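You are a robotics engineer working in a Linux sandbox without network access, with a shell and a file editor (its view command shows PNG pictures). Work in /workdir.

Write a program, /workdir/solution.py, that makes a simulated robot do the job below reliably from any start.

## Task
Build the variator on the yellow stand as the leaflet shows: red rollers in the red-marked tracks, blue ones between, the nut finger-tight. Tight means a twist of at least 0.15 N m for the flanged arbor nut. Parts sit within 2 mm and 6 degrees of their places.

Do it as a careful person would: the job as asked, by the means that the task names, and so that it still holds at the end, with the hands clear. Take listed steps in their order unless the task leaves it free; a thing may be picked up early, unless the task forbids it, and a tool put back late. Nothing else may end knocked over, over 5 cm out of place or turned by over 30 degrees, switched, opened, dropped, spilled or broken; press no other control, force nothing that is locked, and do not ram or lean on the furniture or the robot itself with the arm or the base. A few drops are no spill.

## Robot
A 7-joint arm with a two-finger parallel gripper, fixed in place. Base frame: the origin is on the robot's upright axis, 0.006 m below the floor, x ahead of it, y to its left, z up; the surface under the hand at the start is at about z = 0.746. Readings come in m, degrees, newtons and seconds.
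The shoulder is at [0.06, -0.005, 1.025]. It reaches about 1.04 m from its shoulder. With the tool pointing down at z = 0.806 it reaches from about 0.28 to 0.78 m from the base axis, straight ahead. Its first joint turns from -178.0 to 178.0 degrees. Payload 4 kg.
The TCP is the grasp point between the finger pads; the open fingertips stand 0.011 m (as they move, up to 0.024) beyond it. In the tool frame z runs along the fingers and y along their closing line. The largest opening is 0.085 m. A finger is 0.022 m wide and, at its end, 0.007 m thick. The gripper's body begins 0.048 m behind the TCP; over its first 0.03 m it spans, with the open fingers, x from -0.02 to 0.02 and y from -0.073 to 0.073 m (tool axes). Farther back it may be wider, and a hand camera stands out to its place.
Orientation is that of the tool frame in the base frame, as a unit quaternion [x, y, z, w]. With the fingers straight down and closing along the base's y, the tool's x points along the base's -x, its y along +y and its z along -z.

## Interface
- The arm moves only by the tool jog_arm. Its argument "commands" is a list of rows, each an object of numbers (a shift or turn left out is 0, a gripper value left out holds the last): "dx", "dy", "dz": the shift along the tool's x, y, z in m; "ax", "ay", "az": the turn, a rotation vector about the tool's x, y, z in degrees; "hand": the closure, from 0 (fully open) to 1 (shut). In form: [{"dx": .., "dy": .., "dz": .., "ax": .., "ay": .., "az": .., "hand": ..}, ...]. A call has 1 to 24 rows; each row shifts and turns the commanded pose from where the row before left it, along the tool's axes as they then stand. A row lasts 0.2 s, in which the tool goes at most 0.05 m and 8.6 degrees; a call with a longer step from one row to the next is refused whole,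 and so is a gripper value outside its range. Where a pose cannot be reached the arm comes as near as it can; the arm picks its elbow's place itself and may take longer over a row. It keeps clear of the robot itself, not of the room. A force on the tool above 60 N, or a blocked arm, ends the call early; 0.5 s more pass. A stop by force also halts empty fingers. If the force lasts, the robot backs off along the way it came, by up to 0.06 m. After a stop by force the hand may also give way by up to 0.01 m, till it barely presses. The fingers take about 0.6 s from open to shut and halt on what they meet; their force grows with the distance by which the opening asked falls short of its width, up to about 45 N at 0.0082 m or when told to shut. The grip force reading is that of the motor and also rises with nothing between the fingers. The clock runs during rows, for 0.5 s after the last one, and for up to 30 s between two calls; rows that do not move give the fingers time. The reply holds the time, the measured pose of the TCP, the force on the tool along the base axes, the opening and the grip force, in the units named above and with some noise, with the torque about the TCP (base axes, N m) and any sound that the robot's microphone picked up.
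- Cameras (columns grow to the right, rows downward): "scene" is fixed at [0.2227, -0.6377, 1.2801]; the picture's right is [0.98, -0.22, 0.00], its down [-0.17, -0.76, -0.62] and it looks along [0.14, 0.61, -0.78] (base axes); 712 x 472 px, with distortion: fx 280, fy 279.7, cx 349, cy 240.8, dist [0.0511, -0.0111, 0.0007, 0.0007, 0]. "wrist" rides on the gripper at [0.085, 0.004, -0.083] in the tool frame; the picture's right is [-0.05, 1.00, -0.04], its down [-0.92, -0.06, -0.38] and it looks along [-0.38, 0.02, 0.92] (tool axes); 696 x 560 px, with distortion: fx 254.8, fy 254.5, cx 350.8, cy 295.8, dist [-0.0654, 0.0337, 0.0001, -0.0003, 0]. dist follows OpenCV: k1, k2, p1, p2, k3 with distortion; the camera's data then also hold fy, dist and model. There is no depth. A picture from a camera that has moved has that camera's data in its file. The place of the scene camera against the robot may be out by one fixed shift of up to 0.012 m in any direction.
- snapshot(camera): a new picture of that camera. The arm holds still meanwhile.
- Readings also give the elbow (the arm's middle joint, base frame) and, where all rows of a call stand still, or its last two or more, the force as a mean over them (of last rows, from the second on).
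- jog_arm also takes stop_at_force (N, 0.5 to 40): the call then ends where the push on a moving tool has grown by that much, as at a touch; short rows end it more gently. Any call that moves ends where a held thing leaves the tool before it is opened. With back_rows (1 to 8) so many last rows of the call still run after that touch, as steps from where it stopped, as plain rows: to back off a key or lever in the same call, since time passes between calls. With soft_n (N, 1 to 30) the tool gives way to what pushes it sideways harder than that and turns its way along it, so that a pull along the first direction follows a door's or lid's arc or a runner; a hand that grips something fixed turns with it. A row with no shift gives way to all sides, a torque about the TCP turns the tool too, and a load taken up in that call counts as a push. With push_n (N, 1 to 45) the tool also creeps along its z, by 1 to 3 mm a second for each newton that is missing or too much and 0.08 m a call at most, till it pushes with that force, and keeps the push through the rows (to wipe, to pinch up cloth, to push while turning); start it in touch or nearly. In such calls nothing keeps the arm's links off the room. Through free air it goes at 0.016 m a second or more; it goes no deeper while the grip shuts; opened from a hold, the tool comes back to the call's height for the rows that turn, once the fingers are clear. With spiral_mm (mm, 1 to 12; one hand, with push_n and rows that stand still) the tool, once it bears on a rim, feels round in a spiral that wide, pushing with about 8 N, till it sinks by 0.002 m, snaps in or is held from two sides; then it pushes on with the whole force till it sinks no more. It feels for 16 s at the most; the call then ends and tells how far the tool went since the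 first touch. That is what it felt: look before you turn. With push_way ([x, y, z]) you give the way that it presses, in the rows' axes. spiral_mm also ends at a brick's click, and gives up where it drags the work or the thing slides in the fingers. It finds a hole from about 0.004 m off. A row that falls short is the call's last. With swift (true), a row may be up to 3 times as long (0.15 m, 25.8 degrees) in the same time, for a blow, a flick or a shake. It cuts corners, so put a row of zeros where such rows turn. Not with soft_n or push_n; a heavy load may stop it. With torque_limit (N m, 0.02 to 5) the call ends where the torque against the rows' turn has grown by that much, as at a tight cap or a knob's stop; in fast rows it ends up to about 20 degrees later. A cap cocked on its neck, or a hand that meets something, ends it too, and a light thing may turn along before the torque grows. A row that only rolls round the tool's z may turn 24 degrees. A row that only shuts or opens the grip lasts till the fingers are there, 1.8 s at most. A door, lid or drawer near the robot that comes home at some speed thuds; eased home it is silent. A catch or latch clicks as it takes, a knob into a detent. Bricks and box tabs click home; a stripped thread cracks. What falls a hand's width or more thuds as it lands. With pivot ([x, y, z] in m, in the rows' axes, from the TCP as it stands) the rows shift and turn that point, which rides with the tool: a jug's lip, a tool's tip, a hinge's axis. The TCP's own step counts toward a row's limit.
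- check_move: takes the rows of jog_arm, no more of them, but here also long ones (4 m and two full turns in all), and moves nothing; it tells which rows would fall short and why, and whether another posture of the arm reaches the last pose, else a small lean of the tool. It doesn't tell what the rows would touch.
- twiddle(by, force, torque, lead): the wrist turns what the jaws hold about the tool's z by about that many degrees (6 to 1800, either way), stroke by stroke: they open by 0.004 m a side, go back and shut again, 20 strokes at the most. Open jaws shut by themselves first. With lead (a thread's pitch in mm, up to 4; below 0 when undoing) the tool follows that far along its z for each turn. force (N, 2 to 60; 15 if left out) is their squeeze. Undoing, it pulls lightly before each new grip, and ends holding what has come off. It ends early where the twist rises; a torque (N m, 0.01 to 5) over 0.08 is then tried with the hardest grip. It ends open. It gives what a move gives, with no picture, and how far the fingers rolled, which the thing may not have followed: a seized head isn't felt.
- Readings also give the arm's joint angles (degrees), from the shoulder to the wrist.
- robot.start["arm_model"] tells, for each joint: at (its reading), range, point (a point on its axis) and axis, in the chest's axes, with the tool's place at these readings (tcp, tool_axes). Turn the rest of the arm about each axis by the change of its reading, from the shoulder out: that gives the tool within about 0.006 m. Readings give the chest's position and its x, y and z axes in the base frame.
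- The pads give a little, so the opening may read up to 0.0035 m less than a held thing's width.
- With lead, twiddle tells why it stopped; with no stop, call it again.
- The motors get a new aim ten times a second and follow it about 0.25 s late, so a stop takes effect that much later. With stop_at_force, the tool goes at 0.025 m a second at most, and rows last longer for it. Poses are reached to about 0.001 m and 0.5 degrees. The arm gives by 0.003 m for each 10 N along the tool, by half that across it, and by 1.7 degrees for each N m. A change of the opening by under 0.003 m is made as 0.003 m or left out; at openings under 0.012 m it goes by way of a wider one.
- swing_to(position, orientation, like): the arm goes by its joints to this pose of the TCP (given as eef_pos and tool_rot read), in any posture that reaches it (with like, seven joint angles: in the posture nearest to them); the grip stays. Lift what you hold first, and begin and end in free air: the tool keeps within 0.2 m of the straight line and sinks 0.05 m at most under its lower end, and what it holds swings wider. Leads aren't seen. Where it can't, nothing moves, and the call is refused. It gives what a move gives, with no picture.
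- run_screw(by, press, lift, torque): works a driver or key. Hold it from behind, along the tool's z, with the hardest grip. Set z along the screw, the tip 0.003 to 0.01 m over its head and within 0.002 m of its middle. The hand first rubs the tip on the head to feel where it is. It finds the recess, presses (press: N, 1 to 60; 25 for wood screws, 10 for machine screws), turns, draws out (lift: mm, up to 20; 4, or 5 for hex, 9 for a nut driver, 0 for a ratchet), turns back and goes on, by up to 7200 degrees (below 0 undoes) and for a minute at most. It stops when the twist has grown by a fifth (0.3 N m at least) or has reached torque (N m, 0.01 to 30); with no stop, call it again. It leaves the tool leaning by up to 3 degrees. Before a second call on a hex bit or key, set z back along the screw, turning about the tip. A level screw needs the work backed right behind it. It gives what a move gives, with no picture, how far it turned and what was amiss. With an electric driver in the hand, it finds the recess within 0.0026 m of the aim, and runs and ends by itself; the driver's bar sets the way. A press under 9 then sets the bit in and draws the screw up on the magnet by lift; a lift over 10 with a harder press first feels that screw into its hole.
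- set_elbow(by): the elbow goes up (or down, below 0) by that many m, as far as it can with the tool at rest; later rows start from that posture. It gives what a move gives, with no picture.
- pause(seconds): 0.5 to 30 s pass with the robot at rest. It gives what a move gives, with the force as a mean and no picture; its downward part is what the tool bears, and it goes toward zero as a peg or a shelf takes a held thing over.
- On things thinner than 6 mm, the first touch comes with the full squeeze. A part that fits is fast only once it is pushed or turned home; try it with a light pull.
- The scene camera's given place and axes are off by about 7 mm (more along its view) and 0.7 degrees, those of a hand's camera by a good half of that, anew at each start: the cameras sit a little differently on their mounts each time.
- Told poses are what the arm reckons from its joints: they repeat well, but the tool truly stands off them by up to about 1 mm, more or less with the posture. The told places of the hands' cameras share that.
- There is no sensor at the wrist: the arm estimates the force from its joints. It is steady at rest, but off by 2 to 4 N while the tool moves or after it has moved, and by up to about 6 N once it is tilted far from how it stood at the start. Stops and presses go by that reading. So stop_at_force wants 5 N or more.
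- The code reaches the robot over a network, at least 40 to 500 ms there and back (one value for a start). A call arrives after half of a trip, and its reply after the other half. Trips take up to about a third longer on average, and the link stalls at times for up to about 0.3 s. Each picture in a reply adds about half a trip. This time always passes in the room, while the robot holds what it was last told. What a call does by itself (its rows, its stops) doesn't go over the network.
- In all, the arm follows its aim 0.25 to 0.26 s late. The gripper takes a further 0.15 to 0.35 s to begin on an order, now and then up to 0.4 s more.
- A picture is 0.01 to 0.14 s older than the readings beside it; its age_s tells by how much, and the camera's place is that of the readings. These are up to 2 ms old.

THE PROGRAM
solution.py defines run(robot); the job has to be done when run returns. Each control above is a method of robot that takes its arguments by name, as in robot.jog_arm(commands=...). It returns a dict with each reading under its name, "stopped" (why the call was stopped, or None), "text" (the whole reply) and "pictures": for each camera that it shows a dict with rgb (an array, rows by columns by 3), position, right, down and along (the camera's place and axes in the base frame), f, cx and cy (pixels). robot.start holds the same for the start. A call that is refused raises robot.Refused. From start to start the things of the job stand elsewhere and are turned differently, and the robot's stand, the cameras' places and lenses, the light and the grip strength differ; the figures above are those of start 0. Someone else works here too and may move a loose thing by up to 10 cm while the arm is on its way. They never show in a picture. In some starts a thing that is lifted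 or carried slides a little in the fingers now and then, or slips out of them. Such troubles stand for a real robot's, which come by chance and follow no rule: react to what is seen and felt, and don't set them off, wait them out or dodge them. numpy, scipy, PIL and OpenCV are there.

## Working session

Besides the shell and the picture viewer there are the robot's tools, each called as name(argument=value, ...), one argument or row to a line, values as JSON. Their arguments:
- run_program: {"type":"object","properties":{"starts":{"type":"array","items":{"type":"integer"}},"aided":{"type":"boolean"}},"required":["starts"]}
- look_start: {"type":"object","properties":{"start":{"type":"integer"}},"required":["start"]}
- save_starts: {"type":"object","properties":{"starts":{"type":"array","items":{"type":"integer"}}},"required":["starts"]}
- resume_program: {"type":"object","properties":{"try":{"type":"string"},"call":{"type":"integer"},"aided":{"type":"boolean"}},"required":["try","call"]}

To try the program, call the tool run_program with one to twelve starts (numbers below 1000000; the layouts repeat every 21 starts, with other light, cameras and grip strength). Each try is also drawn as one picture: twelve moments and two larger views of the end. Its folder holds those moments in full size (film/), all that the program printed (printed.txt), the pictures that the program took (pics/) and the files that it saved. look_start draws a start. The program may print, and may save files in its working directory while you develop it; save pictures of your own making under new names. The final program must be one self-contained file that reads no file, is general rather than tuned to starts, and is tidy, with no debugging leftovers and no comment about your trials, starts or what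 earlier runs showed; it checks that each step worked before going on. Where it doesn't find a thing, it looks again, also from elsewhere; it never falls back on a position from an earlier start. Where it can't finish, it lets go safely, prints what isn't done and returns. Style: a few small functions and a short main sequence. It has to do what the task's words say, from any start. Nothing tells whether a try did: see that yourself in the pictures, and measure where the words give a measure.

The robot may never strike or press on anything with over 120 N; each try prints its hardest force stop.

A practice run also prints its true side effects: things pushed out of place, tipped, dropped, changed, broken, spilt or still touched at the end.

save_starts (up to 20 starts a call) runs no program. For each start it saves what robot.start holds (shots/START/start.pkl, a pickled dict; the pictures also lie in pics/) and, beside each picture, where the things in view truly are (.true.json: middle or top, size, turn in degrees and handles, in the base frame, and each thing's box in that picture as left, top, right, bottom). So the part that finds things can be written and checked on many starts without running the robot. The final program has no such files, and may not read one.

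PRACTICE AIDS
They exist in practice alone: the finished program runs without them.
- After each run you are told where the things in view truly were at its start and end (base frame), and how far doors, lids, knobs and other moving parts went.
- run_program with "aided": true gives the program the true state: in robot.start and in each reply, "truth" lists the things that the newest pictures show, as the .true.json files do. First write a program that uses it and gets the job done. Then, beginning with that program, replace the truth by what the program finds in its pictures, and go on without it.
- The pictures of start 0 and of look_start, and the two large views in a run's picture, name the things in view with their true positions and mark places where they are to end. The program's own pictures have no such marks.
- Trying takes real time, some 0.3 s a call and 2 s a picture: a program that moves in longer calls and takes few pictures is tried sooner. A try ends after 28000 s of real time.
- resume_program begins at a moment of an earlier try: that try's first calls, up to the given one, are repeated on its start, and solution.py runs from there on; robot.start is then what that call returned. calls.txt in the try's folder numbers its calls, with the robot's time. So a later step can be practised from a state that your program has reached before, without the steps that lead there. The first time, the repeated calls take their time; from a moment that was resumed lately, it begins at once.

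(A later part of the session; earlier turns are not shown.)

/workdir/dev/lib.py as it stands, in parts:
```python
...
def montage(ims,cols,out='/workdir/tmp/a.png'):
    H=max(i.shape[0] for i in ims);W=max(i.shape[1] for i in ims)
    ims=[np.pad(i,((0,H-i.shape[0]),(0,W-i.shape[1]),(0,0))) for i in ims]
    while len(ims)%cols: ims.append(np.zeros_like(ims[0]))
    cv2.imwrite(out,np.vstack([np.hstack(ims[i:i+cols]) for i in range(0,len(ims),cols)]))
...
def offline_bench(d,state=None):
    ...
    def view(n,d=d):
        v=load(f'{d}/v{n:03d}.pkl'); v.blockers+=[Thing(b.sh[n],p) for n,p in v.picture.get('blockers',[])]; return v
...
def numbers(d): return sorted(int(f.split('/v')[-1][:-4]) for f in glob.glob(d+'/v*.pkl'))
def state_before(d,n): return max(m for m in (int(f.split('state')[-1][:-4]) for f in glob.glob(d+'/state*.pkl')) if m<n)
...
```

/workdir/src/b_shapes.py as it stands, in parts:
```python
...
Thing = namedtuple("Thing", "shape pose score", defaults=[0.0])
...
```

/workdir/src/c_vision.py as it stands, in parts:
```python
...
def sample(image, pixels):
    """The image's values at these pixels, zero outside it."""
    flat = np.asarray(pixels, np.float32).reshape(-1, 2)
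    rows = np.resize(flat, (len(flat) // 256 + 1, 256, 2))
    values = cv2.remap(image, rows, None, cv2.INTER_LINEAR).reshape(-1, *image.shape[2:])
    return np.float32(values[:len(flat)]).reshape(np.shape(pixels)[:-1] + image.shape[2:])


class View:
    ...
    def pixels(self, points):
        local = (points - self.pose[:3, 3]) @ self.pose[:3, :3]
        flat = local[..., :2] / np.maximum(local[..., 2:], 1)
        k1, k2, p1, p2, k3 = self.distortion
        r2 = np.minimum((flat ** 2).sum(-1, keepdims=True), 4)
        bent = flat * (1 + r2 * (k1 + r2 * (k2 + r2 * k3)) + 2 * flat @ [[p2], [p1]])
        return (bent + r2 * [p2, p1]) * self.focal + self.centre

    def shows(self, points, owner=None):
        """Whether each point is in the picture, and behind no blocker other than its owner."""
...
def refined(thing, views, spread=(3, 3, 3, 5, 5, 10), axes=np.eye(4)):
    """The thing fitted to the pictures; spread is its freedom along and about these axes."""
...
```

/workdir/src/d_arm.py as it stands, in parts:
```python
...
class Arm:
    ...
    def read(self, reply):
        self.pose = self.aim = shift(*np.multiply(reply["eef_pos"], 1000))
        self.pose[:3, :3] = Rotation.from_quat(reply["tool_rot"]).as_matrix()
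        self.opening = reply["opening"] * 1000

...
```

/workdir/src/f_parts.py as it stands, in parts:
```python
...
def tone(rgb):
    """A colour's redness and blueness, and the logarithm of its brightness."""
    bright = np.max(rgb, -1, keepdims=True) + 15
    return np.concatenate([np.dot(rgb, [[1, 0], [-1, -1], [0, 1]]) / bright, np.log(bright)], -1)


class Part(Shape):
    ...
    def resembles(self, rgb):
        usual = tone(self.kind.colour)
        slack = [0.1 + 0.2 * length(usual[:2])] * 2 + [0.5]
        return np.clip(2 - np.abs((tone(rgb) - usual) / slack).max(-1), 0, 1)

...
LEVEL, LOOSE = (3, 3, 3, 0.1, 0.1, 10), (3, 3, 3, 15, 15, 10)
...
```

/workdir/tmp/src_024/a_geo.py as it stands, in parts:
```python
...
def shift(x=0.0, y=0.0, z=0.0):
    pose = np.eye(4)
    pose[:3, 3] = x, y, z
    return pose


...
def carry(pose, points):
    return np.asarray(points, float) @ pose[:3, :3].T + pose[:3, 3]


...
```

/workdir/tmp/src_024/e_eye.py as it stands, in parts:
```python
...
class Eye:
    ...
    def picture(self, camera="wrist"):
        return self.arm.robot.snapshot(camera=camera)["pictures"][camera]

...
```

```bash
cd /workdir && cat src/d_arm.py src/e_eye.py src/f_parts.py
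```

```text
# ---------------------------------------------------------------- the arm

def downward(yaw):
    """The tool pointing down, with its camera on the side of this heading."""
    return turn(yaw * Z) @ turn(180 * X)


class Arm:
    """The robot's controls in poses and mm.

    aim is the commanded pose, pose the measured one, and load the width of what is held.
    """

    def __init__(self, robot):
        self.robot, self.load = robot, 0
        model = robot.start["arm_model"]
        base, shoulder, _, elbow, _, wrist, _ = np.multiply(model["point"], 1000)
        self.shoulder = np.multiply(robot.start["chest position"], 1000) + [*base[:2], shoulder[2]]
        self.links = length(np.diff([shoulder, elbow, wrist, np.multiply(model["tcp"], 1000)], axis=0))
        self.read(robot.start)

    def read(self, reply):
        self.pose = self.aim = shift(*np.multiply(reply["eef_pos"], 1000))
        self.pose[:3, :3] = Rotation.from_quat(reply["tool_rot"]).as_matrix()
        self.opening = reply["opening"] * 1000

    def call(self, control, **arguments):
        """Use a control; tells why it stopped early, if it did."""
        try:
            reply = getattr(self.robot, control)(**arguments)
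        except self.robot.Refused as refusal:
            raise NoWay(f"the robot refused a move ({refusal})") from refusal
        self.read(reply)
        if self.opening < self.load - 3:
            self.load = 0
            raise Trouble("it slipped out of the fingers")
        return reply["stopped"]

    def outward(self, point):
        return unit((point - self.shoulder) * [1, 1, 0])

    def posture(self, pose):
        """The joint angles for this pose with the elbow up, or None if it is out of reach."""
        upper, fore, last = self.links
        wrist = carry(pose, -last * Z) - self.shoulder
        bend = (wrist @ wrist - upper ** 2 - fore ** 2) / (2 * upper * fore)
        if not -0.8 < bend < 0.96:
            return None
        elbow = np.arccos(bend)
        lift = (np.arctan2(length(wrist[:2]), wrist[2])
                - np.arctan2(fore * np.sin(elbow), upper + fore * bend))
        lift, elbow = np.degrees([lift, elbow])
        forearm = turn(heading(wrist) * Z) @ turn((lift + elbow) * Y)
        roll, pitch, spin = Rotation.from_matrix((forearm.T @ pose)[:3, :3]).as_euler("ZYZ", True)
        return [heading(wrist), lift, 0, elbow, -roll, pitch, wrapped(180 - spin)]

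    def reaches(self, pose):
        joints = self.posture(pose)
        return joints is not None and joints[5] < 112 and abs(joints[6]) < 165

    def drawn_in(self, pose):
        """The pose, brought as much nearer to the robot as its reach requires."""
        options = (nudged(pose, -way * self.outward(pose[:3, 3])) for way in range(0, 200, 5))
        return next(filter(self.posture, options), pose)

    def effort(self, pose):
        """How far the tool is from pointing down, with its camera turned away from the robot."""
        twist = wrapped(heading(pose[:3, 0]) - heading(pose[:3, 3] - self.shoulder))
        return np.degrees(np.arccos(min(-pose[2, 2], 1))) + abs(twist) / 20

    def swing(self, goal):
        """Go through free air by the joints."""
        joints = self.posture(goal)
        if joints is None:
            raise NoWay("a place is out of reach")
        if self.call("swing_to", position=(goal[:3, 3] / 1000).tolist(),
                     orientation=Rotation.from_matrix(goal[:3, :3]).as_quat().tolist(),
                     like=np.clip(joints, -170, 170).tolist()):
            raise Trouble("the arm was stopped on its way")

    def travel(self, goal):
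        """Swing there or, where the robot finds no way, go in straight lines past a plain posture."""
        try:
            self.swing(goal)
        except NoWay:
            out = self.outward((self.pose[:3, 3] + goal[:3, 3]) / 2)
            x, y, _ = self.shoulder + 480 * out
            self.move(shift(x, y, max(self.pose[2, 3], goal[2, 3])) @ downward(heading(out)))
            self.move(goal)

    def jog(self, goal, speed, **options):
        """Go in a straight line; tells why the arm stopped, if it did."""
        by, about = difference(goal, self.aim)
        count = int(max(length(by) / (0.2 * speed), length(about) / 8)) + 1
        rows = []
        for share in np.arange(count) / count:
            step = np.array([by / 1000, about]) @ nudged(self.aim, about=share * about)[:3, :3] / count
            rows.append(dict(zip(("dx", "dy", "dz", "ax", "ay", "az"), step.ravel().tolist())))
        for first in range(0, count, 24):
            stopped = self.call("jog_arm", commands=rows[first:first + 24], **options)
            if stopped:
                return stopped
        self.aim = goal

    def move(self, goal, speed=150):
        """Go in a straight line through free air, where the measured pose corrects the aim."""
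        if self.jog(goal, speed):
            raise Trouble("the arm was stopped on its way")
        by, about = difference(self.pose, goal)
        share = 0.3 if length(by) < 1.5 and length(about) < 1 else 1
        self.aim = nudged(goal, share * by, share * about)

    def feel(self, goal, speed=10):
        """Go gently until something is touched; tells how far above the goal that was."""
        self.jog(goal, speed, stop_at_force=7)
        return self.pose[2, 3] - goal[2, 3]

    def grip(self, opening):
        """Drive the fingers to this opening, or against what lies between them."""
        aim, self.load = self.aim, 0
        self.call("jog_arm", commands=[{"hand": float(np.clip(1 - opening / 85, 0, 1))}])
        self.aim = aim


# ---------------------------------------------------------------- the wrist camera

FINGER_STRIPS = [Prism(box(10.9, 11, y, y + 5.2), -26.3, 7.5) for y in (43.9, -49.1)]
TABLE_HEIGHTS = np.arange(722, 772, 8)


class Eye:
    """The wrist camera. told is its place on the tool as given, mount as calibrated."""

    def __init__(self, arm):
        self.arm = arm
        self.told = self.mount = inv(arm.pose) @ camera_pose(self.picture())

    def picture(self, camera="wrist"):
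        return self.arm.robot.snapshot(camera=camera)["pictures"][camera]

    def look(self, blockers=()):
        """A new view, which also holds the tool's pose at that moment."""
        picture = self.picture()
        tool = camera_pose(picture) @ inv(self.told)
        view = View(picture, tool @ self.mount, [Thing(hand(round(self.arm.opening)), tool), *blockers])
        view.tool = tool
        return view

    def look_at(self, target, distance, yaw=0, tilt=0):
        """A view of the target; yaw and tilt count from the way out from the robot."""
        out = self.arm.outward(target)
        for angle in range(tilt, 70, 3):
            pose = turn(angle * np.cross(out, Z)) @ downward(heading(out) + yaw)
            pose[:3, 3] = target - carry(pose, self.mount[:3, 3] + distance * unit(Z - 0.25 * X))
            if self.arm.posture(pose):
                break
        self.arm.travel(self.arm.drawn_in(pose))
        return self.look()

    def tour(self, centre):
        """Views of the table on both sides of this place."""
        out, stops = self.arm.outward(centre), [(130, 60), (370, 40), (360, -140), (130, -130)]
        return [self.look_at(centre + left * np.cross(Z, out) + ahead * out, 320, tilt=12)
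                for left, ahead in stops + [(-left, ahead) for left, ahead in stops[::-1]]]

    def calibrate(self, stand, views, reaches, fingers=0):
        """Fit the camera's mount, with the stand's pose and size, to views from all round.

        The open fingers, which every picture shows, count as much as so many views.
        """
        mount = self.mount
        mean = View(dict(views[0].picture, rgb=sum(v.rgb / len(views) for v in views)), mount)
        strips = [(mean, Thing(Shape(FINGER_STRIPS), np.eye(4)))] * fingers

        def scene(numbers):
            mean.pose = self.mount = nudged(mount, numbers[:3], numbers[3:6])
            for view in views:
                view.pose = view.tool @ self.mount
            pose = nudged(stand.pose, numbers[6:9], numbers[9] * Z)
            pose[:3, :3] *= 1 + numbers[10]
            return [(view, Thing(stand.shape, pose)) for view in views] + strips

        spread = [5, 5, 5, 0.5, 0.5, 0.5, 5, 5, 8, 3, 0.04]
        pose = scene(fit(scene, spread, reaches))[0][1].pose
        shape = Shape(STAND, stand.shape.size * pose[2, 2])
        pose[:3, :3] /= pose[2, 2]
        return Thing(shape, pose, likeness(Thing(shape, pose), views))


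def yellow_patch(views):
    """The middle of the most stand-like yellow patch at the table's height."""
    grid = around((0, 0), 900, 4, [TABLE_HEIGHTS.mean() + 11])[:, :, 0]
    scores = []
    for view in views:
        rgb = sample(view.rgb, view.pixels(grid))
        yellow = (np.minimum(rgb[..., 0], 1.4 * rgb[..., 1]) - rgb[..., 2]) / (rgb.max(2) + 40)
        scores.append(cv2.blur(yellow, (31, 31)) - 0.7 * cv2.blur(yellow, (61, 61)))
    return grid.reshape(-1, 3)[np.max(scores, 0).argmax()]


def survey(eye):
    """The stand, and views of the table round it; calibrates the camera on the way."""
    arm, scene = eye.arm, eye.picture("scene")
    clues = [View(scene, camera_pose(scene)), eye.look()]
    for distance in (270, 300, 330):
        views = [eye.look_at(yellow_patch(clues), distance + 70)]
        centre = yellow_patch(views)
        views += [eye.look_at(centre, distance, yaw) for yaw in (-120, 120, 0)]
        out = arm.outward(centre)
        attitudes = [turn((heading(out) - angle) * Z) for angle in range(0, 180, 3)]
        stand, = candidates(Shape(STAND, 0.96), views[:1], around(centre, 20, 2, TABLE_HEIGHTS), attitudes)
        stand.pose[2, 3] = TABLE_HEIGHTS.mean()
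        stand = eye.calibrate(stand, views, (14, 12, 10, 8, 6, 5, 4, 3, 2))
        if stand.score > 0.75:
            views += eye.tour(centre)
            stand = eye.calibrate(stand, views, (6, 5, 4, 3, 2, 1.5))
            return eye.calibrate(stand, views, (3, 2, 1.5, 1, 1), fingers=10), views
        eye.mount = eye.told
        clues = [eye.look_at(carry(turn(angle * Z), [550, 0, centre[2]]), 450) for angle in (30, -15, -60)]
    raise Trouble("the yellow stand is not to be seen")


# ---------------------------------------------------------------- the parts

# The fingers close to this width along the axis, on the point at this height. Their tips reach
# past it by depth, and no corner of them may sink further under it than room.
Hold = namedtuple("Hold", "width axis height depth room")

# A part looks the same when spun by its period. rests are the turns that lay it on a face, the
# usual one first. It ends at the height seat over the table. The hand takes it to proud above
# that, leaning by slant at the most.
Kind = namedtuple("Kind", "name count prisms colour clarity period rests seat holds proud slant",
                  defaults=[0, 33])
ROUND, UPRIGHT, LEANING, LYING, OVERTURNED = 5, 0 * Y, 35 * Y, 90 * Y, 180 * Y

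KINDS = [
    Kind("finned face", 1, FINNED, (168, 168, 153), 0.77, ROUND, [UPRIGHT, LEANING], 23.3,
         [Hold(30.4, Y, 26, 4, 4.7)]),
    Kind("shim", 1, SHIM, (228, 208, 125), 0.8, ROUND, [UPRIGHT, LEANING], 52.3,
         [Hold(32, Y, 0.6, 4.6, 6.5)]),
    Kind("boss", 1, BOSS, (128, 119, 99), 0.66, ROUND, [UPRIGHT, LYING], 53.5,
         [Hold(24, Y, 28, 8, 10), Hold(39, Z, 19.5, 6, 10)]),
    Kind("movable face", 1, MOVABLE, (124, 122, 110), 0.63, 120, [UPRIGHT, LEANING], 53.5,
         [Hold(34.6, Y, 31, 7, 9)]),
    *(Kind(name, 3, ROLLER, colour, 0.58, ROUND, [LYING, UPRIGHT], 71.3,
           [Hold(14, Z, 7, 1.5, 7), Hold(17.6, Y, 7, 3, 5.5)], proud=5, slant=8)
      for name, colour in (("red roller", (175, 63, 48)), ("blue roller", (67, 95, 142)))),
    Kind("ramp plate", 1, RAMP, (95, 98, 97), 0.6, 120, [UPRIGHT, LEANING], 82.5,
         [Hold(42, Y, 8.5, 4, 4.7)]),
    Kind("slide guide", 3, GUIDE, (198, 192, 164), 0.68, 360,
         [UPRIGHT, LYING, -LYING, 90 * X, -90 * X, OVERTURNED], 80.9,
         [Hold(16, Y, 10, 3.3, 5), Hold(11.4, X, 10, 3.3, 5), Hold(14, Z, 7, 3, 5)]),
    Kind("collar", 1, COLLAR, (84, 84, 80), 0.62, ROUND, [UPRIGHT, LEANING, LYING], 95.3,
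         [Hold(26, Y, 8, 4, 6), Hold(12, Z, 6, 4, 10)]),
    Kind("washer", 1, WASHER, (212, 209, 201), 0.83, ROUND, [UPRIGHT, LEANING], 107.3,
         [Hold(28, Y, 1, 4.5, 7)]),
    Kind("nut", 1, NUT, (170, 148, 82), 0.54, 60, [UPRIGHT, LEANING, 102 * Y, OVERTURNED], 109.3,
         [Hold(19, Y, 8, 4, 5.3), Hold(24.4, X, 1, 3, 6)], proud=6.5, slant=4),
]


def tone(rgb):
    """A colour's redness and blueness, and the logarithm of its brightness."""
    bright = np.max(rgb, -1, keepdims=True) + 15
    return np.concatenate([np.dot(rgb, [[1, 0], [-1, -1], [0, 1]]) / bright, np.log(bright)], -1)


class Part(Shape):
    """A kind of part, in the size that it has here."""

    def __init__(self, kind, size):
        super().__init__(kind.prisms, size, kind.clarity)
        self.kind = kind
        self.spins = np.array([turn(angle * Z) for angle in range(0, 360, kind.period)])

    def resembles(self, rgb):
        usual = tone(self.kind.colour)
        slack = [0.1 + 0.2 * length(usual[:2])] * 2 + [0.5]
        return np.clip(2 - np.abs((tone(rgb) - usual) / slack).max(-1), 0, 1)

    def telling(self, edges, pose, eye):
        """Of a guide, the lit upper face stands out from wood or, if its sides are lit too, its silhouette."""
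        if self.kind.prisms is not GUIDE:
            return [edges]
        up, eye = pose[2, :3], carry(inv(pose), eye)
        upper = (np.maximum(self.left @ up, self.right @ up) > 0.6) & ((self.points - self.height / 2 * Z) @ up > 0)
        rim = edges[np.not_equal(*self.facing(eye))[edges]]
        return [edges[upper[edges]], rim[~self.hides(self.points[rim], 2 * self.points[rim] - eye)]]

    def resting(self, rest, yaws):
        """Its poses on a level surface, with its middle over the origin."""
        pose = turn(rest) @ shift(z=-self.height / 2)
        pose[2, 3] -= carry(pose, self.points)[:, 2].min()
        return [turn(yaw * Z) @ pose for yaw in yaws]

    def aspects(self, rest, step):
        """Those of its resting poses that look clearly different."""
        span = 360 if self.kind.period == 360 or length(rest) % 180 else step
        return self.resting(rest, range(0, span, step))


# ---------------------------------------------------------------- finding things

FAINT, CREDIBLE, CERTAIN = 0.36, 0.5, 0.66
LEVEL, LOOSE = (3, 3, 3, 0.1, 0.1, 10), (3, 3, 3, 15, 15, 10)


def middle(thing):
    return carry(thing.pose, thing.shape.height / 2 * Z)


def outline(thing):
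    return carry(thing.pose, thing.shape.points)


def is_large(shape):
    return shape.radius > 40


def best(things):
    return max(things, key=lambda thing: thing.score)


def best_spin(thing, views, angles, *freedom):
    """The thing refined from the likeliest of these spins about its axis."""
    options = [Thing(thing.shape, thing.pose @ turn(angle * Z)) for angle in angles]
    options.sort(key=lambda option: -likeness(option, views))
    return best(refined(option, views, *freedom) for option in options[:3])


def leaning(thing, views):
    """The thing fitted to the pictures, free to lean."""
    return refined(refined(thing, views, LOOSE), views, LOOSE)


def pinpoint(thing, views, rests):
    """The pose of a part that lies about there, in one of these rests."""
    part, options = thing.shape, []
    views = nearest(views, middle(thing))
    spots = around(middle(thing), 6, 1, outline(thing)[:, 2].min() + np.arange(-9, 10, 3))
    guesses = [next(candidates(part, views, spots, part.aspects(rest, 15))) for rest in rests]
    for guess in guesses + [thing]:
        found = refined(guess, views, LEVEL)
        free = leaning(found, views)
        found, spread = (free, LOOSE) if free.score > found.score + 0.08 else (found, LEVEL)
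        if part.kind.period in (60, 120):
            found = best_spin(found, views, range(0, part.kind.period, 5), spread)
        options.append(found._replace(score=found.score * (0.9 if options else 1)))
    return best(options)


def find_leaflet(views, foot, out):
    """The pose of the leaflet's lower edge, which is looked for behind the stand's foot."""
    edge, span = Shape([Prism(box(-210, 210, 0, 3), 0, 2)]), np.arange(-150, 150)[:, None]
    attitudes = [turn((heading(out) - 90 + angle) * Z) for angle in np.arange(-30, 30, 0.5)]
    line, = candidates(edge, views, foot + (230 + span) * out, attitudes)
    line, = candidates(edge, views, carry(line.pose, 1.5 * span * X), [turn(heading(line.pose[:, 0]) * Z)])
    return line.pose
```

```bash
cd /workdir && cat dev/log.py dev/sum.py dev/f_drop.py dev/lg dev/mk.py; cat dev/lib.py dev/ed.py
```

```text
# ---- development logging
import pickle as _pk, traceback as _tb, time as _time
np.set_printoptions(precision=2,suppress=True,linewidth=200)
_LOG=open('log.txt','w')
_N=[0,None]
import threading as _th, os as _os
def _dog():
    t0=_time.monotonic(); e=_th.Event()
    while True:
        e.wait(1+_os.getpid()%7/7)
        if free<300 or _time.monotonic()-t0>4200: log('WATCHDOG',free); _os._exit(3)
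_th.Thread(target=_dog,daemon=True).start()
cv2.setNumThreads(1)
MAXTRIES=3
class _Quit(BaseException): pass
def log(*a): print(f'[{_N[0]}]',*a,file=_LOG,flush=True)
def fmt(T,ref=None):
    if ref is not None: T=np.linalg.inv(ref)@T
    ax=T[:3,2]*np.sign(T[2,2]+1e-9)
    return f"{T[:3,3].round(1)} lean{lean(ax)[:2].round(1)} yaw{heading(T[:3,0]):.1f}"
def dif(a,b,frame=np.eye(4)): return ' '.join(str((x@frame[:3,:3]).round(1)) for x in difference(a,b))
_NAMES=dict(finned='finned',shim='brass',boss='long',movable='movable',red='red',blue='blue',ramp='notched',slide='slide',collar='short',washer='arbor w',nut='flanged')
def vs_truth(thing,frame=np.eye(4)):
    T=[t for t in _N[1].seen if t['name'].startswith(_NAMES[thing.shape.kind.name.split()[0]])]
    if not T: return ''
    t=min(T,key=lambda t:length(np.array(t['centre'])*1000-middle(thing)))
    return f"truth{((np.array(t['centre'])*1000-middle(thing))@frame[:3,:3]).round(1)} t{t['tilt']}"
class Spy:
    def __init__(s,r): s.r=r; s.start=r.start; s.Refused=r.Refused; s.seen=[]; s.spun=[]; s.tries=0; _N[1]=s
    def __getattr__(s,name):
        def call(**k):
            try: rep=getattr(s.r,name)(**k)
            except s.Refused as e: log('REFUSED',name,e); raise
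            _N[0]+=1; s.last=rep
            if name!='snapshot':
                o={a:b for a,b in k.items() if a not in('commands','position','orientation','like')}
                known=('time','eef_pos','tool_rot','contact_force','moment','opening','finger_force','joint','elbow','chest','mean force')
                extra=[l for l in rep['text'].split('\n') if not l.startswith(known)]
                log('   ',name,len(k.get('commands',[])),o or '',(np.array(rep['eef_pos'])*1000).round(1),'F',rep['contact_force'],'M',rep['moment'],'w',round(rep['opening']*1000,1),rep['finger_force'],'q347',[rep['joint angles'][i] for i in (2,3,6)],'t',rep['time'],'STOP' if rep['stopped'] else '')
                extra=[e for e in extra if 'by as much as was asked' not in e]
                if extra: log('TEXT',name,extra)
            else: s.seen=rep.get('truth') or []
            return rep
        return call
def _wrap(owner,name):
    def deco(f):
        old=owner[name] if isinstance(owner,dict) else getattr(owner,name)
        def new(*a,**k): return f(old,*a,**k)
        owner.__setitem__(name,new) if isinstance(owner,dict) else setattr(owner,name,new)
    return deco
def _plain(things): return [(t.shape.kind.name if hasattr(t.shape,'kind') else None,t.pose) for t in things]
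@_wrap(Eye,'look')
def _(old,self,blockers=()):
    v=old(self,blockers); v.n=_N[0]
    p=dict(v.picture,tool=v.tool,mount=self.mount,told=self.told,opening=self.arm.opening,armpose=self.arm.pose,truth=self.arm.robot.seen,blockers=_plain(blockers))
    p['rgb']=cv2.imencode('.png',p['rgb'])[1]
    _pk.dump(p,open(f'v{_N[0]:03d}.pkl','wb'))
    return v
@_wrap(globals(),'survey')
def _(old,eye):
    s,views=old(eye); log('cal',np.r_[difference(eye.mount,eye.told)],fmt(s.pose),'k',round(s.shape.size,3),round(s.score,2))
    _pk.dump((eye.told,eye.mount,s.pose,s.shape.size,{},[v.n for v in views]),open('cal.pkl','wb')); return s,views
@_wrap(Bench,'look_for')
def _(old,self,part,*a,**k):
    n=len(self.loose); t=_time.process_time(); r=old(self,part,*a,**k); log('look_for',part.kind.name,f'{_time.process_time()-t:.0f}s',_sight(self,n),'MISSING' if self.missing(part) else ''); return r
def _sight(self,n): return ' '.join(f'{t.score:.2f} {(middle(t)-self.foot*Z).round()} t{length(lean(t.pose[:3,2])):.0f}' for t in self.loose[n:])
@_wrap(Bench,'note')
def _(old,self,S,least):
    n=len(self.loose); old(self,S,least)
    if least<CERTAIN and len(self.loose)>n: log('WEAK',_sight(self,n))
@_wrap(Bench,'choose_grasp')
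def _(old,self,*a):
    t=_time.time(); g=old(self,*a); thing=g.thing; out=self.arm.outward(middle(thing))
    log(' grasp',thing.shape.kind.name,f'{thing.score:.2f}',(middle(thing)-self.foot*Z).round(1),f'r{length((middle(thing)-self.arm.shoulder)[:2]):.0f} t{length(lean(thing.pose[:3,2])):.0f}',vs_truth(thing,g.tool) if length(self.arm.pose[:3,3]-g.tool[:3,3])<40 else '',f'| tilt {np.degrees(np.arcsin(g.tool[2,0])):.0f} yaw {wrapped(heading(g.tool[:,0])-heading(out)):.0f} w {g.width:.1f}',f'{_time.time()-t:.0f}s'); return g
@_wrap(Bench,'register')
def _(old,self,views):
    b=list(self.built); old(self,views); log(' register',difference(self.built[0].pose,b[0].pose)[0].round(1))
@_wrap(Bench,'follow_spin')
def _(old,self,views):
    b=list(self.built); old(self,views); f=self.face; y=heading(self.built[f].pose[:,0])
    log(' face',dif(self.built[f].pose,b[f].pose),f'{self.built[f].score:.2f}',*[f"err {wrapped(t['yaw']-y,120):.1f}" for t in _N[1].seen if t['name'].startswith('movable')],f'spin {wrapped(y-heading(b[0].pose[:,0]),120):.1f}')
@_wrap(Fitter,'check_hold')
def _(old,self,view):
    h=self.held; r=old(self,view); t=Thing(h.shape,view.tool@self.held.pose); log(' hold',(middle(self.held)-middle(h)).round(1),difference(self.held.pose,h.pose)[1].round(1),f'{likeness(t,[view]):.2f}',vs_truth(t,view.tool)); return r
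@_wrap(Fitter,'insert')
def _(old,self,tool):
    n=_N[0]; feel=self.arm.feel; L=[]
    def f(*a,**k): r=feel(*a,**k); L.append(round(float(r)-2,1)); return r
    self.arm.feel=f
    try: r=old(self,tool)
    finally: del self.arm.feel; log(' insert',L)
    return r
@_wrap(globals(),'best_spin')
def _(old,*a,**k):
    r=old(*a,**k); _N[1].spun.append(r); return r
@_wrap(globals(),'leaning')
def _(old,*a):
    r=_N[1].free=old(*a); return r
@_wrap(Bench,'confirm')
def _(old,self,part,views,least):
    S=[Thing(part,p) for p in self.seats(part)]; _N[1].spun=[]; r=old(self,part,views,least); L=_N[1].spun; t=L[-1]; seat=S[len(L)-1]
    log(' confirm' if r else ' NOT CONFIRMED',(middle(t)-middle(seat)).round(1),' '.join(f'{t.score:.2f}' for t in L),vs_truth(t),'' if sits_in(_N[1].free,seat.pose) else f'FREE {_N[1].free.score:.2f} {fmt(_N[1].free.pose,seat.pose)}'); return r
for _n in ('lay_down','seek'):
    @_wrap(Fitter,_n)
    def _(old,self,*a):
        log(' '+old.__name__.upper()); return old(self,*a)
@_wrap(Fitter,'attempt')
def _(old,self,part):
    b=self.bench
    if b.__dict__.get('held'): self.held=Thing(part,b.held[0][1]); self.origin=b.held[1]; self.arm.load=self.arm.opening; b.held=None
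    log('ATTEMPT',part.kind.name); _N[1].tries+=1
    if _N[1].tries>MAXTRIES+2*part.kind.count: raise _Quit()
    _pk.dump(dict(n=_N[0],told=self.eye.told,mount=self.eye.mount,foot=b.foot,size=b.size,leaflet=b.leaflet,built=_plain(b.built),loose=_plain(b.loose),bumps=b.bumps,blanks=b.blanks,held=(_plain([self.held])[0],self.origin) if self.arm.load else None,face=b.face,red_track=b.red_track),open(f'state{_N[0]:03d}.pkl','wb'))
    try: return old(self,part)
    except Trouble as e: log(' TROUBLE',e); raise
@_wrap(Bench,'__init__')
def _(old,self,eye):
    if not RESUME: return old(self,eye)
    d=_pk.loads(RESUME); _N[0]+=d['n']; eye.told,eye.mount=d['told'],d['mount']; self.blanks=[]; self.__dict__.update(d)
    self.arm,self.wrist=eye.arm,Shape(WRIST); self.parts=[Part(k,self.size) for k in KINDS]
    sh={p.kind.name:p for p in self.parts}; sh[None]=Shape(STAND,self.size)
    self.built,self.loose=([Thing(sh[n],p,1) for n,p in L] for L in (self.built,self.loose)); self.views=[eye.look()]
@_wrap(Fitter,'install')
def _(old,self,part):
    if sum(t.shape is part for t in self.bench.built)<part.kind.count:
        _N[1].tries=0
        try: old(self,part)
        except _Quit:
            log('SKIPPED',part.kind.name); print('SKIPPED',part.kind.name)
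            if part.radius>40 or part.kind.name in ('boss','collar'): raise
            self.withdraw()
@_wrap(globals(),'run')
def _(old,robot):
    try: old(Spy(robot))
    except _Quit: log('QUIT')
    except Exception: log(_tb.format_exc()); raise
    log('END',f'cpu {_time.process_time():.0f}','mem',__import__('resource').getrusage(0).ru_maxrss//1024)
import sys,glob,re
import numpy as np
def vec(s): return np.array([float(x) for x in s.replace(',',' ').split()])
for a in sys.argv[1:]:
  for d in sorted(glob.glob(f'/workdir/runs/{a}*' if 'start' not in a else f'/workdir/runs/{a}'),key=lambda d:int(d.split('start')[1])):
    print('==',d.split('/')[-1]); part=''; shown=''; spin=''
    for l in open(d+'/log.txt'):
        l=re.sub(' +',' ',l.rstrip()) if not re.match(r'\[\d+\]     ',l) else None
        if l is None: continue
        w=l.split(); k=w[1] if len(w)>1 else ''; V=[vec(x) for x in re.findall(r'\[([-\d., ]+)\]',l)][1:]; odd=True
        if k=='ATTEMPT': part=' '.join(w[2:]); continue
        if k=='cal': l=f'k {w[-2]}'; print('  ',l,'stand',round(np.hypot(V[1][0]-60,V[1][1]))); continue
        if k=='look_for' and part=='': odd='MISSING' in l or min(map(float,re.findall(r' (\d\.\d\d) ',l)))<.62
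        if k=='grasp':
            t=re.search(r'truth\[([^\]]+)\]',l); tilt=abs(int(re.search(r'tilt (-?\d+)',l)[1])); sc=float(re.search(r' (\d\.\d\d) ',l)[1])
            odd=(t is not None and (2<np.abs(vec(t[1])).max() or tilt>12 or sc<.85)) or int(w[-1][:-1])>5
        if k=='register':
            odd=np.abs(V[0]).max()>1
        if k=='face':
            spin=w[-1]; odd=np.abs(V[0]).max()>1.5 or abs(V[1][2])>2.5 or ('err' in w and abs(float(w[-3]))>1.3)
        if k=='hold': odd=np.abs(V[0]).max()>1.2 or np.abs(V[1]).max()>3 or (len(V)>2 and np.abs(V[2]).max()>2)
        if k=='insert': odd=len(V[0])>2 or V[0][-1]>1.5
        if k=='confirm': odd=len(V)>1 and np.abs(V[1]).max()>(4.5 if 'roller' in part else 2)
        if k=='TEXT': odd='fingers rolled' not in l or ('stopped' in l and 'rose to the torque' not in l); l=l.replace('; the commanded pose is now the measured one','')
        if k=='NO' and w[2]=='pick' and last=='NO': odd=False
        if k=='TROUBLE' and 'slipped' in l: odd=False
        if k=='END': l+=' spin '+spin+' | '+open(d+'/printed.txt').read().strip()[:70] if glob.glob(d+'/printed.txt') else ''
        last=k
        if odd:
            print('  ',(part+': ' if part!=shown else '')+l[:170]); shown=part

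_DONE=set()
@_wrap(Fitter,'line_up')
def _(old,self):
    n=self.held.shape.kind.name; arm=self.arm
    rng=np.random.default_rng([int(self.bench.size*1e5),len(n),ord(n[0])])
    if n not in _DONE and n in DROPS:
        _DONE.add(n); log('FAULT drop')
        top=self.aloft(arm.aim); way=(self.bench.foot-top[:3,3])*[1,1,0]
        arm.move(top); arm.move(nudged(top,way*rng.uniform(0,.5),arm.aim[:3,1]*rng.uniform(-15,15)))
        arm.grip(arm.load+8); raise Trouble('FAULT drop')
    return old(self)
DROPS=[k.name for k in KINDS]
MAXTRIES=5
#!/bin/bash
grep -v '^\[[0-9]*\]     ' runs/$1*/log.txt | tr -s ' '
import sys,glob
# mk.py [state.pkl] : development build (logging; resumes from a state).  mk.py final : the clean program
s=''.join(open(f).read() for f in sorted(glob.glob('/workdir/src/*.py')))
if sys.argv[1:]!=['final']:
    s+=open('/workdir/dev/log.py').read()
    s+='RESUME=%r\n'%(open(sys.argv[1],'rb').read() if len(sys.argv)>1 and sys.argv[1]!='-' else None)
    for f in sys.argv[2:]: s+=open(f).read()
compile(s,'solution.py','exec')
open('/workdir/solution.py','w').write(s)
import glob,pickle,sys,time
for f in sorted(glob.glob('/workdir/src/*.py')): exec(compile(open(f).read(),f,'exec'))
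np.set_printoptions(precision=2,suppress=True,linewidth=200)
def old(f):
    p=pickle.load(open(f,'rb')); T=shift(*p['tcp']*1000); T[:3,:3]=p['R']; return p,T
def overlay(view,things,k=4,pad=25,size=None,label=None,centre=None):
    if not isinstance(things,list): things=[things]
    px=[view.trace(t,view.visible_edges(t))[0] for t in things]
    a=view.pixels(carry(things[0].pose,things[0].shape.points))
    c=(a.min(0)+a.max(0))/2; r=min(300,(a.max(0)-a.min(0)).max()/2+pad)
    if size: k=size/(2*r)
    n=int(round(2*r*k))
    M=np.array([[k,0,-(c[0]-r)*k],[0,k,-(c[1]-r)*k]])
    im=cv2.warpAffine(view.rgb,M,(n,n),flags=cv2.INTER_CUBIC).clip(0,255).astype(np.uint8)[:,:,::-1].copy()
    for p,col in zip(px,[(0,255,0),(255,0,255),(0,255,255),(255,255,0)]*9):
        for q in p@M[:,:2].T+M[:,2]: cv2.circle(im,(int(q[0]*16),int(q[1]*16)),14,col,-1,cv2.LINE_AA,4)
    if label: cv2.putText(im,label,(3,14),0,.45,(0,0,255),1)
    return im
def montage(ims,cols,out='/workdir/tmp/a.png'):
    H=max(i.shape[0] for i in ims);W=max(i.shape[1] for i in ims)
    ims=[np.pad(i,((0,H-i.shape[0]),(0,W-i.shape[1]),(0,0))) for i in ims]
    while len(ims)%cols: ims.append(np.zeros_like(ims[0]))
    cv2.imwrite(out,np.vstack([np.hstack(ims[i:i+cols]) for i in range(0,len(ims),cols)]))
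def load(f,mount=None):
    p=pickle.load(open(f,'rb'))
    if p['rgb'].ndim!=3: p['rgb']=cv2.imdecode(p['rgb'],1)
    v=View(p,p['tool']@(p['mount'] if mount is None else mount),[Thing(hand(round(p['opening'])),p['tool'])]); v.tool=p['tool']; v.n=int(f[-7:-4]); return v
def dataset(d):
    c=pickle.load(open(d+'/cal.pkl','rb')); told,mount,pose,k,truth=c[:5]
    ns=c[5] if len(c)>5 else range(3,26,2)
    return Thing(Shape(STAND,k),pose),[load(f'{d}/v{n:03d}.pkl',mount) for n in ns],list(truth.values())
def fmt(T,ref=None):
    if ref is not None: T=np.linalg.inv(ref)@T
    return f"{T[:3,3].round(1)} lean{lean(T[:3,2]*np.sign(T[2,2]+1e-9))[:2].round(1)} yaw{heading(T[:3,0]):.1f}"
def offline_bench(d,state=None):
    class R: start=pickle.load(open('/workdir/shots/0/start.pkl','rb'))
    stand,V,T=dataset(d); b=Bench.__new__(Bench); b.arm=Arm(R); b.wrist=Shape(WRIST); b.views=V; b.size=stand.shape.size
    b.parts=[Part(k,b.size) for k in KINDS]; b.sh={p.kind.name:p for p in b.parts}; b.sh[None]=stand.shape
    b.blanks=[]
    if state is None:
        b.foot=stand.pose[:3,3]; b.leaflet=find_leaflet(V,b.foot,b.arm.outward(b.foot)); b.built=[stand]; b.loose=[]; b.bumps=[]; b.face=b.red_track=None; b.T=T
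    else:
        b.__dict__.update(pickle.load(open(state if isinstance(state,str) else f'{d}/state{state:03d}.pkl','rb')))
        b.built,b.loose=([Thing(b.sh[n],p,1) for n,p in L] for L in (b.built,b.loose))
    def view(n,d=d):
        v=load(f'{d}/v{n:03d}.pkl'); v.blockers+=[Thing(b.sh[n],p) for n,p in v.picture.get('blockers',[])]; return v
    b.view=view
    return b
def numbers(d): return sorted(int(f.split('/v')[-1][:-4]) for f in glob.glob(d+'/v*.pkl'))
def state_before(d,n): return max(m for m in (int(f.split('state')[-1][:-4]) for f in glob.glob(d+'/state*.pkl')) if m<n)
def last_views(b,d,n,k): return [b.view(m) for m in [m for m in numbers(d) if m<=n][-k:]]
def sub(f,a,b):
    f=f if '/' in f else 'src/'+f
    s=open(f).read(); assert s.count(a)==1,(f,a,s.count(a)); open(f,'w').write(s.replace(a,b))
def between(f,a,b,new):
    f=f if '/' in f else 'src/'+f
    s=open(f).read(); i=s.index(a); j=s.index(b,i) if b else len(s); open(f,'w').write(s[:i]+new+s[j:])
```

```bash
cd /workdir && python3 dev/sum.py 028_start65 | cut -c1-170 | head -50
```

```text
== 028_start65
   k 0.997 stand 585
   [27] look_for ramp plate 70s MISSING
   [27] WEAK 0.58 [ 568. -140. 25.] t0
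   finned face: [34] TROUBLE it is not where it was seen
   [34] SEEK
   [42] look_for finned face 11s MISSING
   [49] look_for finned face 13s MISSING
   [65] look_for finned face 7s 0.74 [ 850. -143. 14.] t0
   [72] TROUBLE it is not where it was seen
   [72] SEEK
   [80] look_for finned face 10s MISSING
   [87] look_for finned face 14s MISSING
   [103] look_for finned face 58s MISSING
   [103] NOT CONFIRMED [-0.7 1.3 -0. ] 0.00 truth[442.2 323.7 -22.2] t0 FREE 0.00 [ 8.2 3.1 -0.3] lean[-3.6 -5.4] yaw-1.2
   [103] WEAK 0.68 [ 850. -143. 15.] t0
   [110] TROUBLE it is not where it was seen
   [110] SEEK
   [118] look_for finned face 11s MISSING
   [125] look_for finned face 16s MISSING
   [141] look_for finned face 60s MISSING
   [141] NOT CONFIRMED [ 0. 1.3 -0. ] 0.00 truth[441.5 323.8 -22.2] t0 FREE -0.00 [ 9.9 -4.6 -7.2] lean[ 0.7 -7.8] yaw0.0
   [141] SEEK
   [148] look_for finned face 13s MISSING
   [155] look_for finned face 13s MISSING
   [171] look_for finned face 57s MISSING
   [171] NOT CONFIRMED [-0. 1.3 0. ] 0.00 truth[441.5 323.7 -22.2] t0 FREE -0.00 [ 9.2 -3.7 -4.6] lean[ 1.3 -5.4] yaw-0.7
   [171] SEEK
   [178] look_for finned face 15s MISSING
   [185] look_for finned face 15s MISSING
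   [201] look_for finned face 58s MISSING
   [201] NOT CONFIRMED [-0.3 1.4 -0. ] 0.00 truth[441.8 323.6 -22.2] t0 FREE -0.00 [ 9.6 -3.5 -5.8] lean[ 2.1 -6.3] yaw-0.5
   [201] SEEK
   [208] look_for finned face 14s MISSING
   [215] look_for finned face 13s MISSING
   [231] look_for finned face 56s MISSING
   [231] NOT CONFIRMED [ 0. 1.2 -0. ] 0.00 truth[441.5 323.8 -22.2] t0 FREE 0.00 [7.3 2.4 3.2] lean[-1.1 -8.7] yaw-0.9
   [231] SKIPPED finned face
   [231] QUIT
   [231] END cpu 650 mem 437 spin  | SKIPPED finned face
```

```bash
cd /workdir && python3 dev/sum.py 028_start71 | cut -c1-170 | head -70
```

```text
== 028_start71
   k 0.982 stand 569
   finned face: [38] FAULT drop
   [41] TROUBLE FAULT drop
   [41] SEEK
   [48] look_for finned face 2s 0.94 [ 599. -334. 24.] t0
   [61] TEXT swing_to ['heard: thud', 'stopped: the held thing left the tool']
   [61] SEEK
   [68] look_for finned face 2s 0.99 [ 549. -401. 22.] t7
   [96] insert [56.4, 54.1, 50.6, 38.3, 39.4, -0.1]
   shim: [116] FAULT drop
   [119] TEXT jog_arm ['heard: thud']
   [119] TROUBLE FAULT drop
   [119] SEEK
   [126] look_for shim 2s 1.14 [ 207. -475. 1.] t0
   [133] grasp shim 1.06 [ 206.4 -473.9 0.9] r496 t0 truth[ 0.1 -0.5 -0.3] t180 | tilt -20 yaw -0 w 31.4 0s
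   [137] TROUBLE the fingers missed it
   [137] SEEK
   [145] look_for shim 2s 1.13 [ 205. -475. 1.] t0
   boss: [180] grasp boss 0.76 [ 318.7 -250.7 28.1] r360 t0 truth[-0.2 -0.7 0. ] t0 | tilt -0 yaw 3 w 23.6 0s
   [184] FAULT drop
   [187] TEXT jog_arm ['heard: thud']
   [187] TROUBLE FAULT drop
   [187] SEEK
   [194] look_for boss 15s MISSING
   [201] look_for boss 15s MISSING
   [217] look_for boss 62s MISSING
   [217] NOT CONFIRMED [ 1.4 -1.4 -0. ] 0.12 truth[-58.3 200. -59.6] t90
   [217] WEAK 0.55 [ 277. -298. 12.] t90
   [224] grasp boss 0.71 [ 279.5 -298.7 11.2] r371 t91 truth[-0. 0.2 -1.8] t90 | tilt 59 yaw 72 w 23.6 1s
   [232] TROUBLE it is not where it was seen
   [232] SEEK
   [240] look_for boss 13s MISSING
   [247] look_for boss 14s MISSING
   [263] look_for boss 58s MISSING
   [263] NOT CONFIRMED [ 1.4 -1.6 -0.1] 0.14 truth[-58.3 200.2 -59.6] t90 FREE 0.19 [-0.5 -4. 2.8] lean[0.7 1.7] yaw-4.7
   [263] WEAK 0.59 [ 278. -304. 11.] t90
   [275] TROUBLE it is not where it was seen
   [275] SEEK
   [283] look_for boss 16s MISSING
   [290] look_for boss 16s MISSING
   [306] look_for boss 60s MISSING
   [306] NOT CONFIRMED [-0.4 0.1 0. ] 0.18 truth[-56.5 198.5 -59.7] t90 FREE 0.13 [-0.5 -3.7 3.2] lean[-1.8 -3.7] yaw2.5
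   [306] SEEK
   [313] look_for boss 13s MISSING
   [320] look_for boss 14s MISSING
   [336] look_for boss 59s MISSING
   [336] NOT CONFIRMED [-0.5 0.5 0. ] 0.19 truth[-56.4 198.1 -59.7] t90 FREE 0.08 [-0.1 -4. 2.9] lean[-1.4 -3.6] yaw0.2
   [336] SEEK
   [343] look_for boss 15s MISSING
   [350] look_for boss 16s MISSING
   [366] look_for boss 61s MISSING
   [366] NOT CONFIRMED [ 1.4 -0.9 0. ] 0.17 truth[-58.3 199.5 -59.7] t90 FREE 0.25 [-2.8 -2.5 4.1] lean[2.8 5.2] yaw1.7
   [366] SEEK
   [373] look_for boss 15s MISSING
   [380] look_for boss 16s MISSING
   [396] look_for boss 62s MISSING
   [396] NOT CONFIRMED [ 1.2 -0.8 0.1] 0.17 truth[-58.1 199.4 -59.7] t90 FREE 0.14 [-0.3 -1.5 14.1] lean[ 3.7 -1. ] yaw2.5
   [396] SKIPPED boss
   [396] QUIT
   [396] END cpu 694 mem 436 spin  | SKIPPED boss
```

```bash
cd /workdir && sed -n '/^\[65\]/,/^\[74\]/p' runs/028_start65/log.txt | cut -c1-200; cat > tmp/t11.py <<'E'
exec(open('/workdir/dev/lib.py').read())
d='runs/028_start65'; b=offline_bench(d,state_before(d,72))
print([n for n in numbers(d) if 28<n<112])
ims=[]
for n in (72,76,78,80):
    if n in numbers(d):
        v=b.view(n); ims.append(v.rgb[:,:,::-1].copy())
montage(ims,2)
E
python3 tmp/t11.py
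```

```text
[65] look_for finned face 7s 0.74 [ 850. -143.   14.] t0 
[65]  grasp finned face 0.74 [ 850.  -143.3   14.4] r803 t0  | tilt 20 yaw -2 w 30.3 0s
[66]     swing_to 0  [799.2 -87.2 939.6] F [-0.5, -0.5, -1.1] M [0.06, -0.25, -0.14] w 84.8 0.1 q347 [-1.8, 48.7, -7.1] t 162.2 
[67]     jog_arm 1  [799.2 -87.2 939.6] F [-0.6, -0.5, -1.1] M [0.06, -0.26, -0.14] w 37.1 0.1 q347 [-1.8, 48.7, -7.1] t 163.6 
[68]     jog_arm 4  [800.3 -86.2 840.3] F [-0.9, -0.2, 1.1] M [0.12, -0.22, -0.04] w 37.1 0.0 q347 [-1.2, 56.7, -7.9] t 165.7 
[70]     jog_arm 3  [ 848.9 -143.5  833.1] F [-0.9, 1.1, -0.7] M [-0.07, -0.24, -0.17] w 37.1 0.1 q347 [-1.8, 33.9, -3.0] t 167.1 
[71]     jog_arm 5 {'stop_at_force': 7} [ 848.6 -143.5  810. ] F [0.0, -0.3, 1.3] M [0.03, 0.0, -0.07] w 37.1 0.1 q347 [-1.6, 35.9, -3.2] t 169.5 
[72]  TROUBLE it is not where it was seen
[72] ATTEMPT finned face
[72]  SEEK
[73]     jog_arm 5  [ 848.2 -143.7  940.6] F [0.6, -0.5, -1.6] M [0.07, -0.12, 0.01] w 37.1 0.0 q347 [-1.4, 18.3, -2.3] t 171.5 
[74]     jog_arm 1  [ 848.3 -144.   940.8] F [0.3, -1.0, -1.5] M [0.06, -0.19, 0.02] w 85.1 0.0 q347 [-1.7, 19.3, -2.3] t 173.1 
[31, 34, 38, 40, 42, 45, 47, 49, 51, 53, 55, 57, 59, 61, 63, 65, 69, 72, 76, 78, 80, 83, 85, 87, 89, 91, 93, 95, 97, 99, 101, 103, 107, 110]
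```

View /workdir/tmp/a.png

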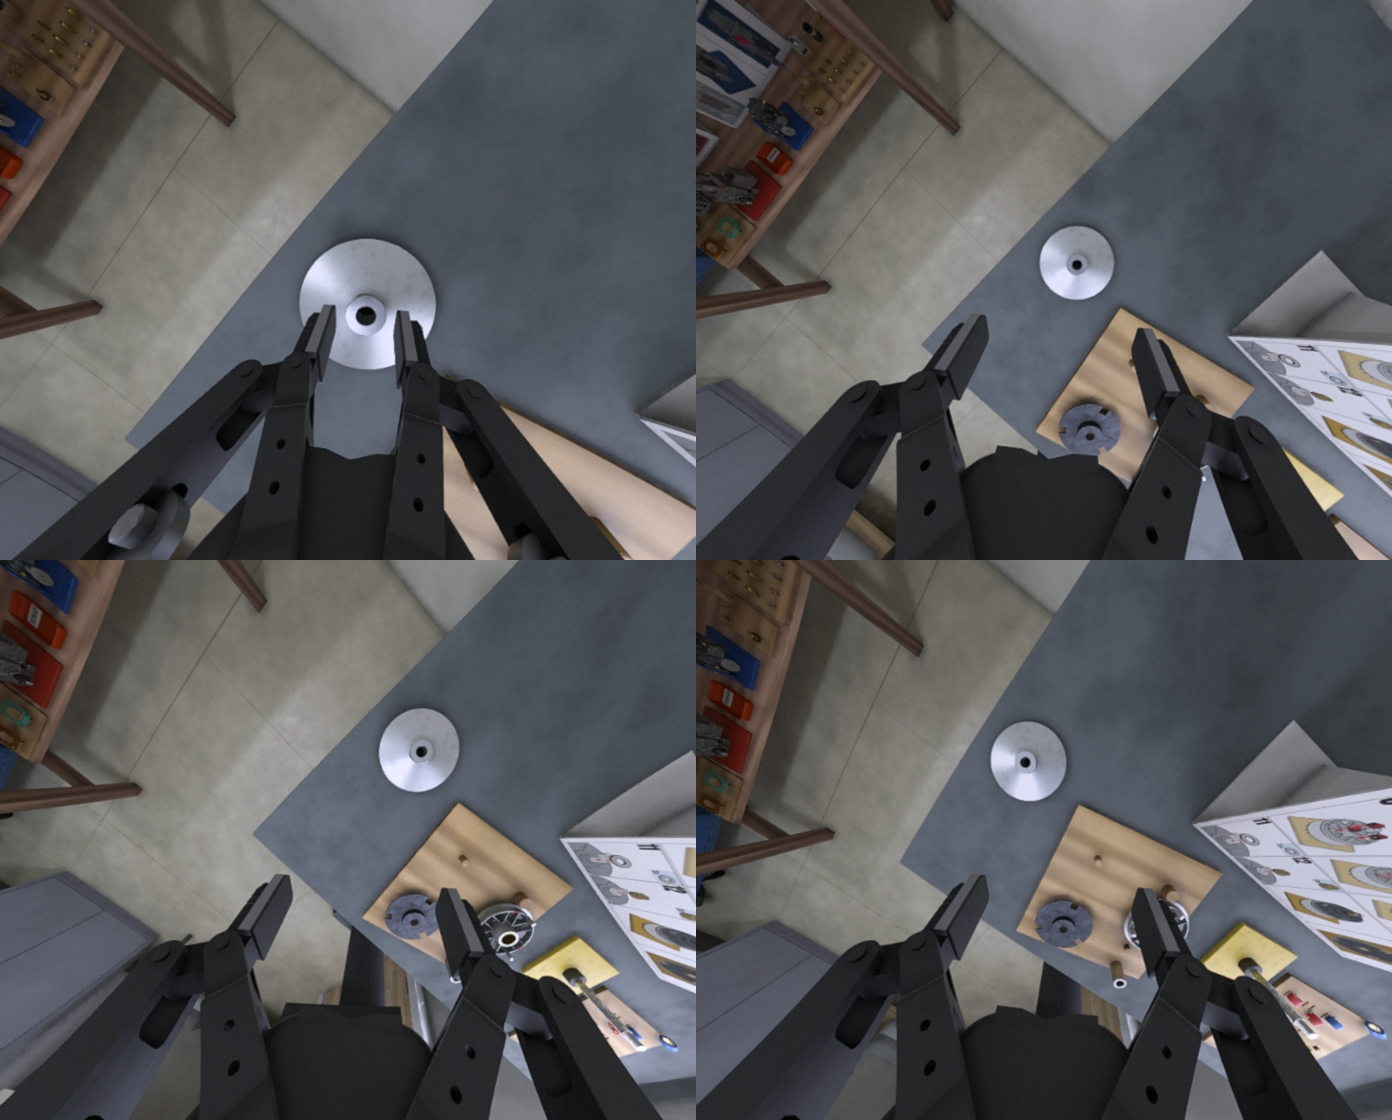

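```bash
cd /workdir && cat > tmp/t11.py <<'E'
exec(open('/workdir/dev/lib.py').read())
d='runs/028_start65'; b=offline_bench(d,state_before(d,72))
p=b.sh['finned face']
for n in (69,72,76,78,80):
    v=b.view(n); t=refined(Thing(p,shift(850,-144,b.foot[2])),[v],LEVEL)
    body=carry(t.pose,p.body); c=sample(v.rgb,v.pixels(body[v.shows(body,p)])).mean(0)
    print(n,t.score,c,tone(c)-tone(p.kind.colour),p.resembles(c))
print(v.picture['truth'][:2])
E
python3 tmp/t11.py; ls runs | wc -l; for d in runs/*; do [ -f $d/cal.pkl ] && echo -n "$d "; done | sed 's/runs\///g'
```

```text
69 0.5868949323492736 [167.2  171.73 187.43] [-0.02  0.16  0.1 ] 0.6294177468584274
72 0.49405488205253256 [164.79 169.62 188.35] [-0.02  0.17  0.11] 0.5042189641190977
76 0.5256291580991359 [164.23 169.   187.77] [-0.02  0.17  0.1 ] 0.5002806745433541
78 0.5693574981384251 [168.05 173.1  190.62] [-0.02  0.17  0.12] 0.5635346528974379
80 0.5751338698493861 [170.3  174.68 192.55] [-0.02  0.17  0.13] 0.5558375657198316
[{'name': 'finned drive face', 'centre': [0.85, -0.145, 0.755], 'size': [0.112, 0.112, 0.029], 'yaw': -101.0, 'tilt': 0, 'foot_top_z': [0.74, 0.769]}, {'name': 'brass shim', 'centre': [0.174, -0.446, 0.759], 'size': [0.032, 0.032, 0.001], 'yaw': 29.0, 'tilt': 0, 'foot_top_z': [0.758, 0.76]}]
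69
010_start0 016_start43 016_start44 016_start45 016_start47 016_start50 016_start51 016_start52 016_start53 018_start0 019_start0 019_start2 019_start3 019_start8 022_start1 022_start10 022_start11 022_start2 022_start3 022_start4 022_start5 022_start6 022_start7 022_start9 023_start1 023_start3 023_start4 023_start6 023_start7 024_start10 024_start4 024_start6 024_start7 024_start9 025_start4 025_start6 026_start10 026_start4 026_start6 027_start67 027_start69 027_start70 027_start72 027_start73 028_start65 028_start68 028_start71 028_start74 028_start75 
```

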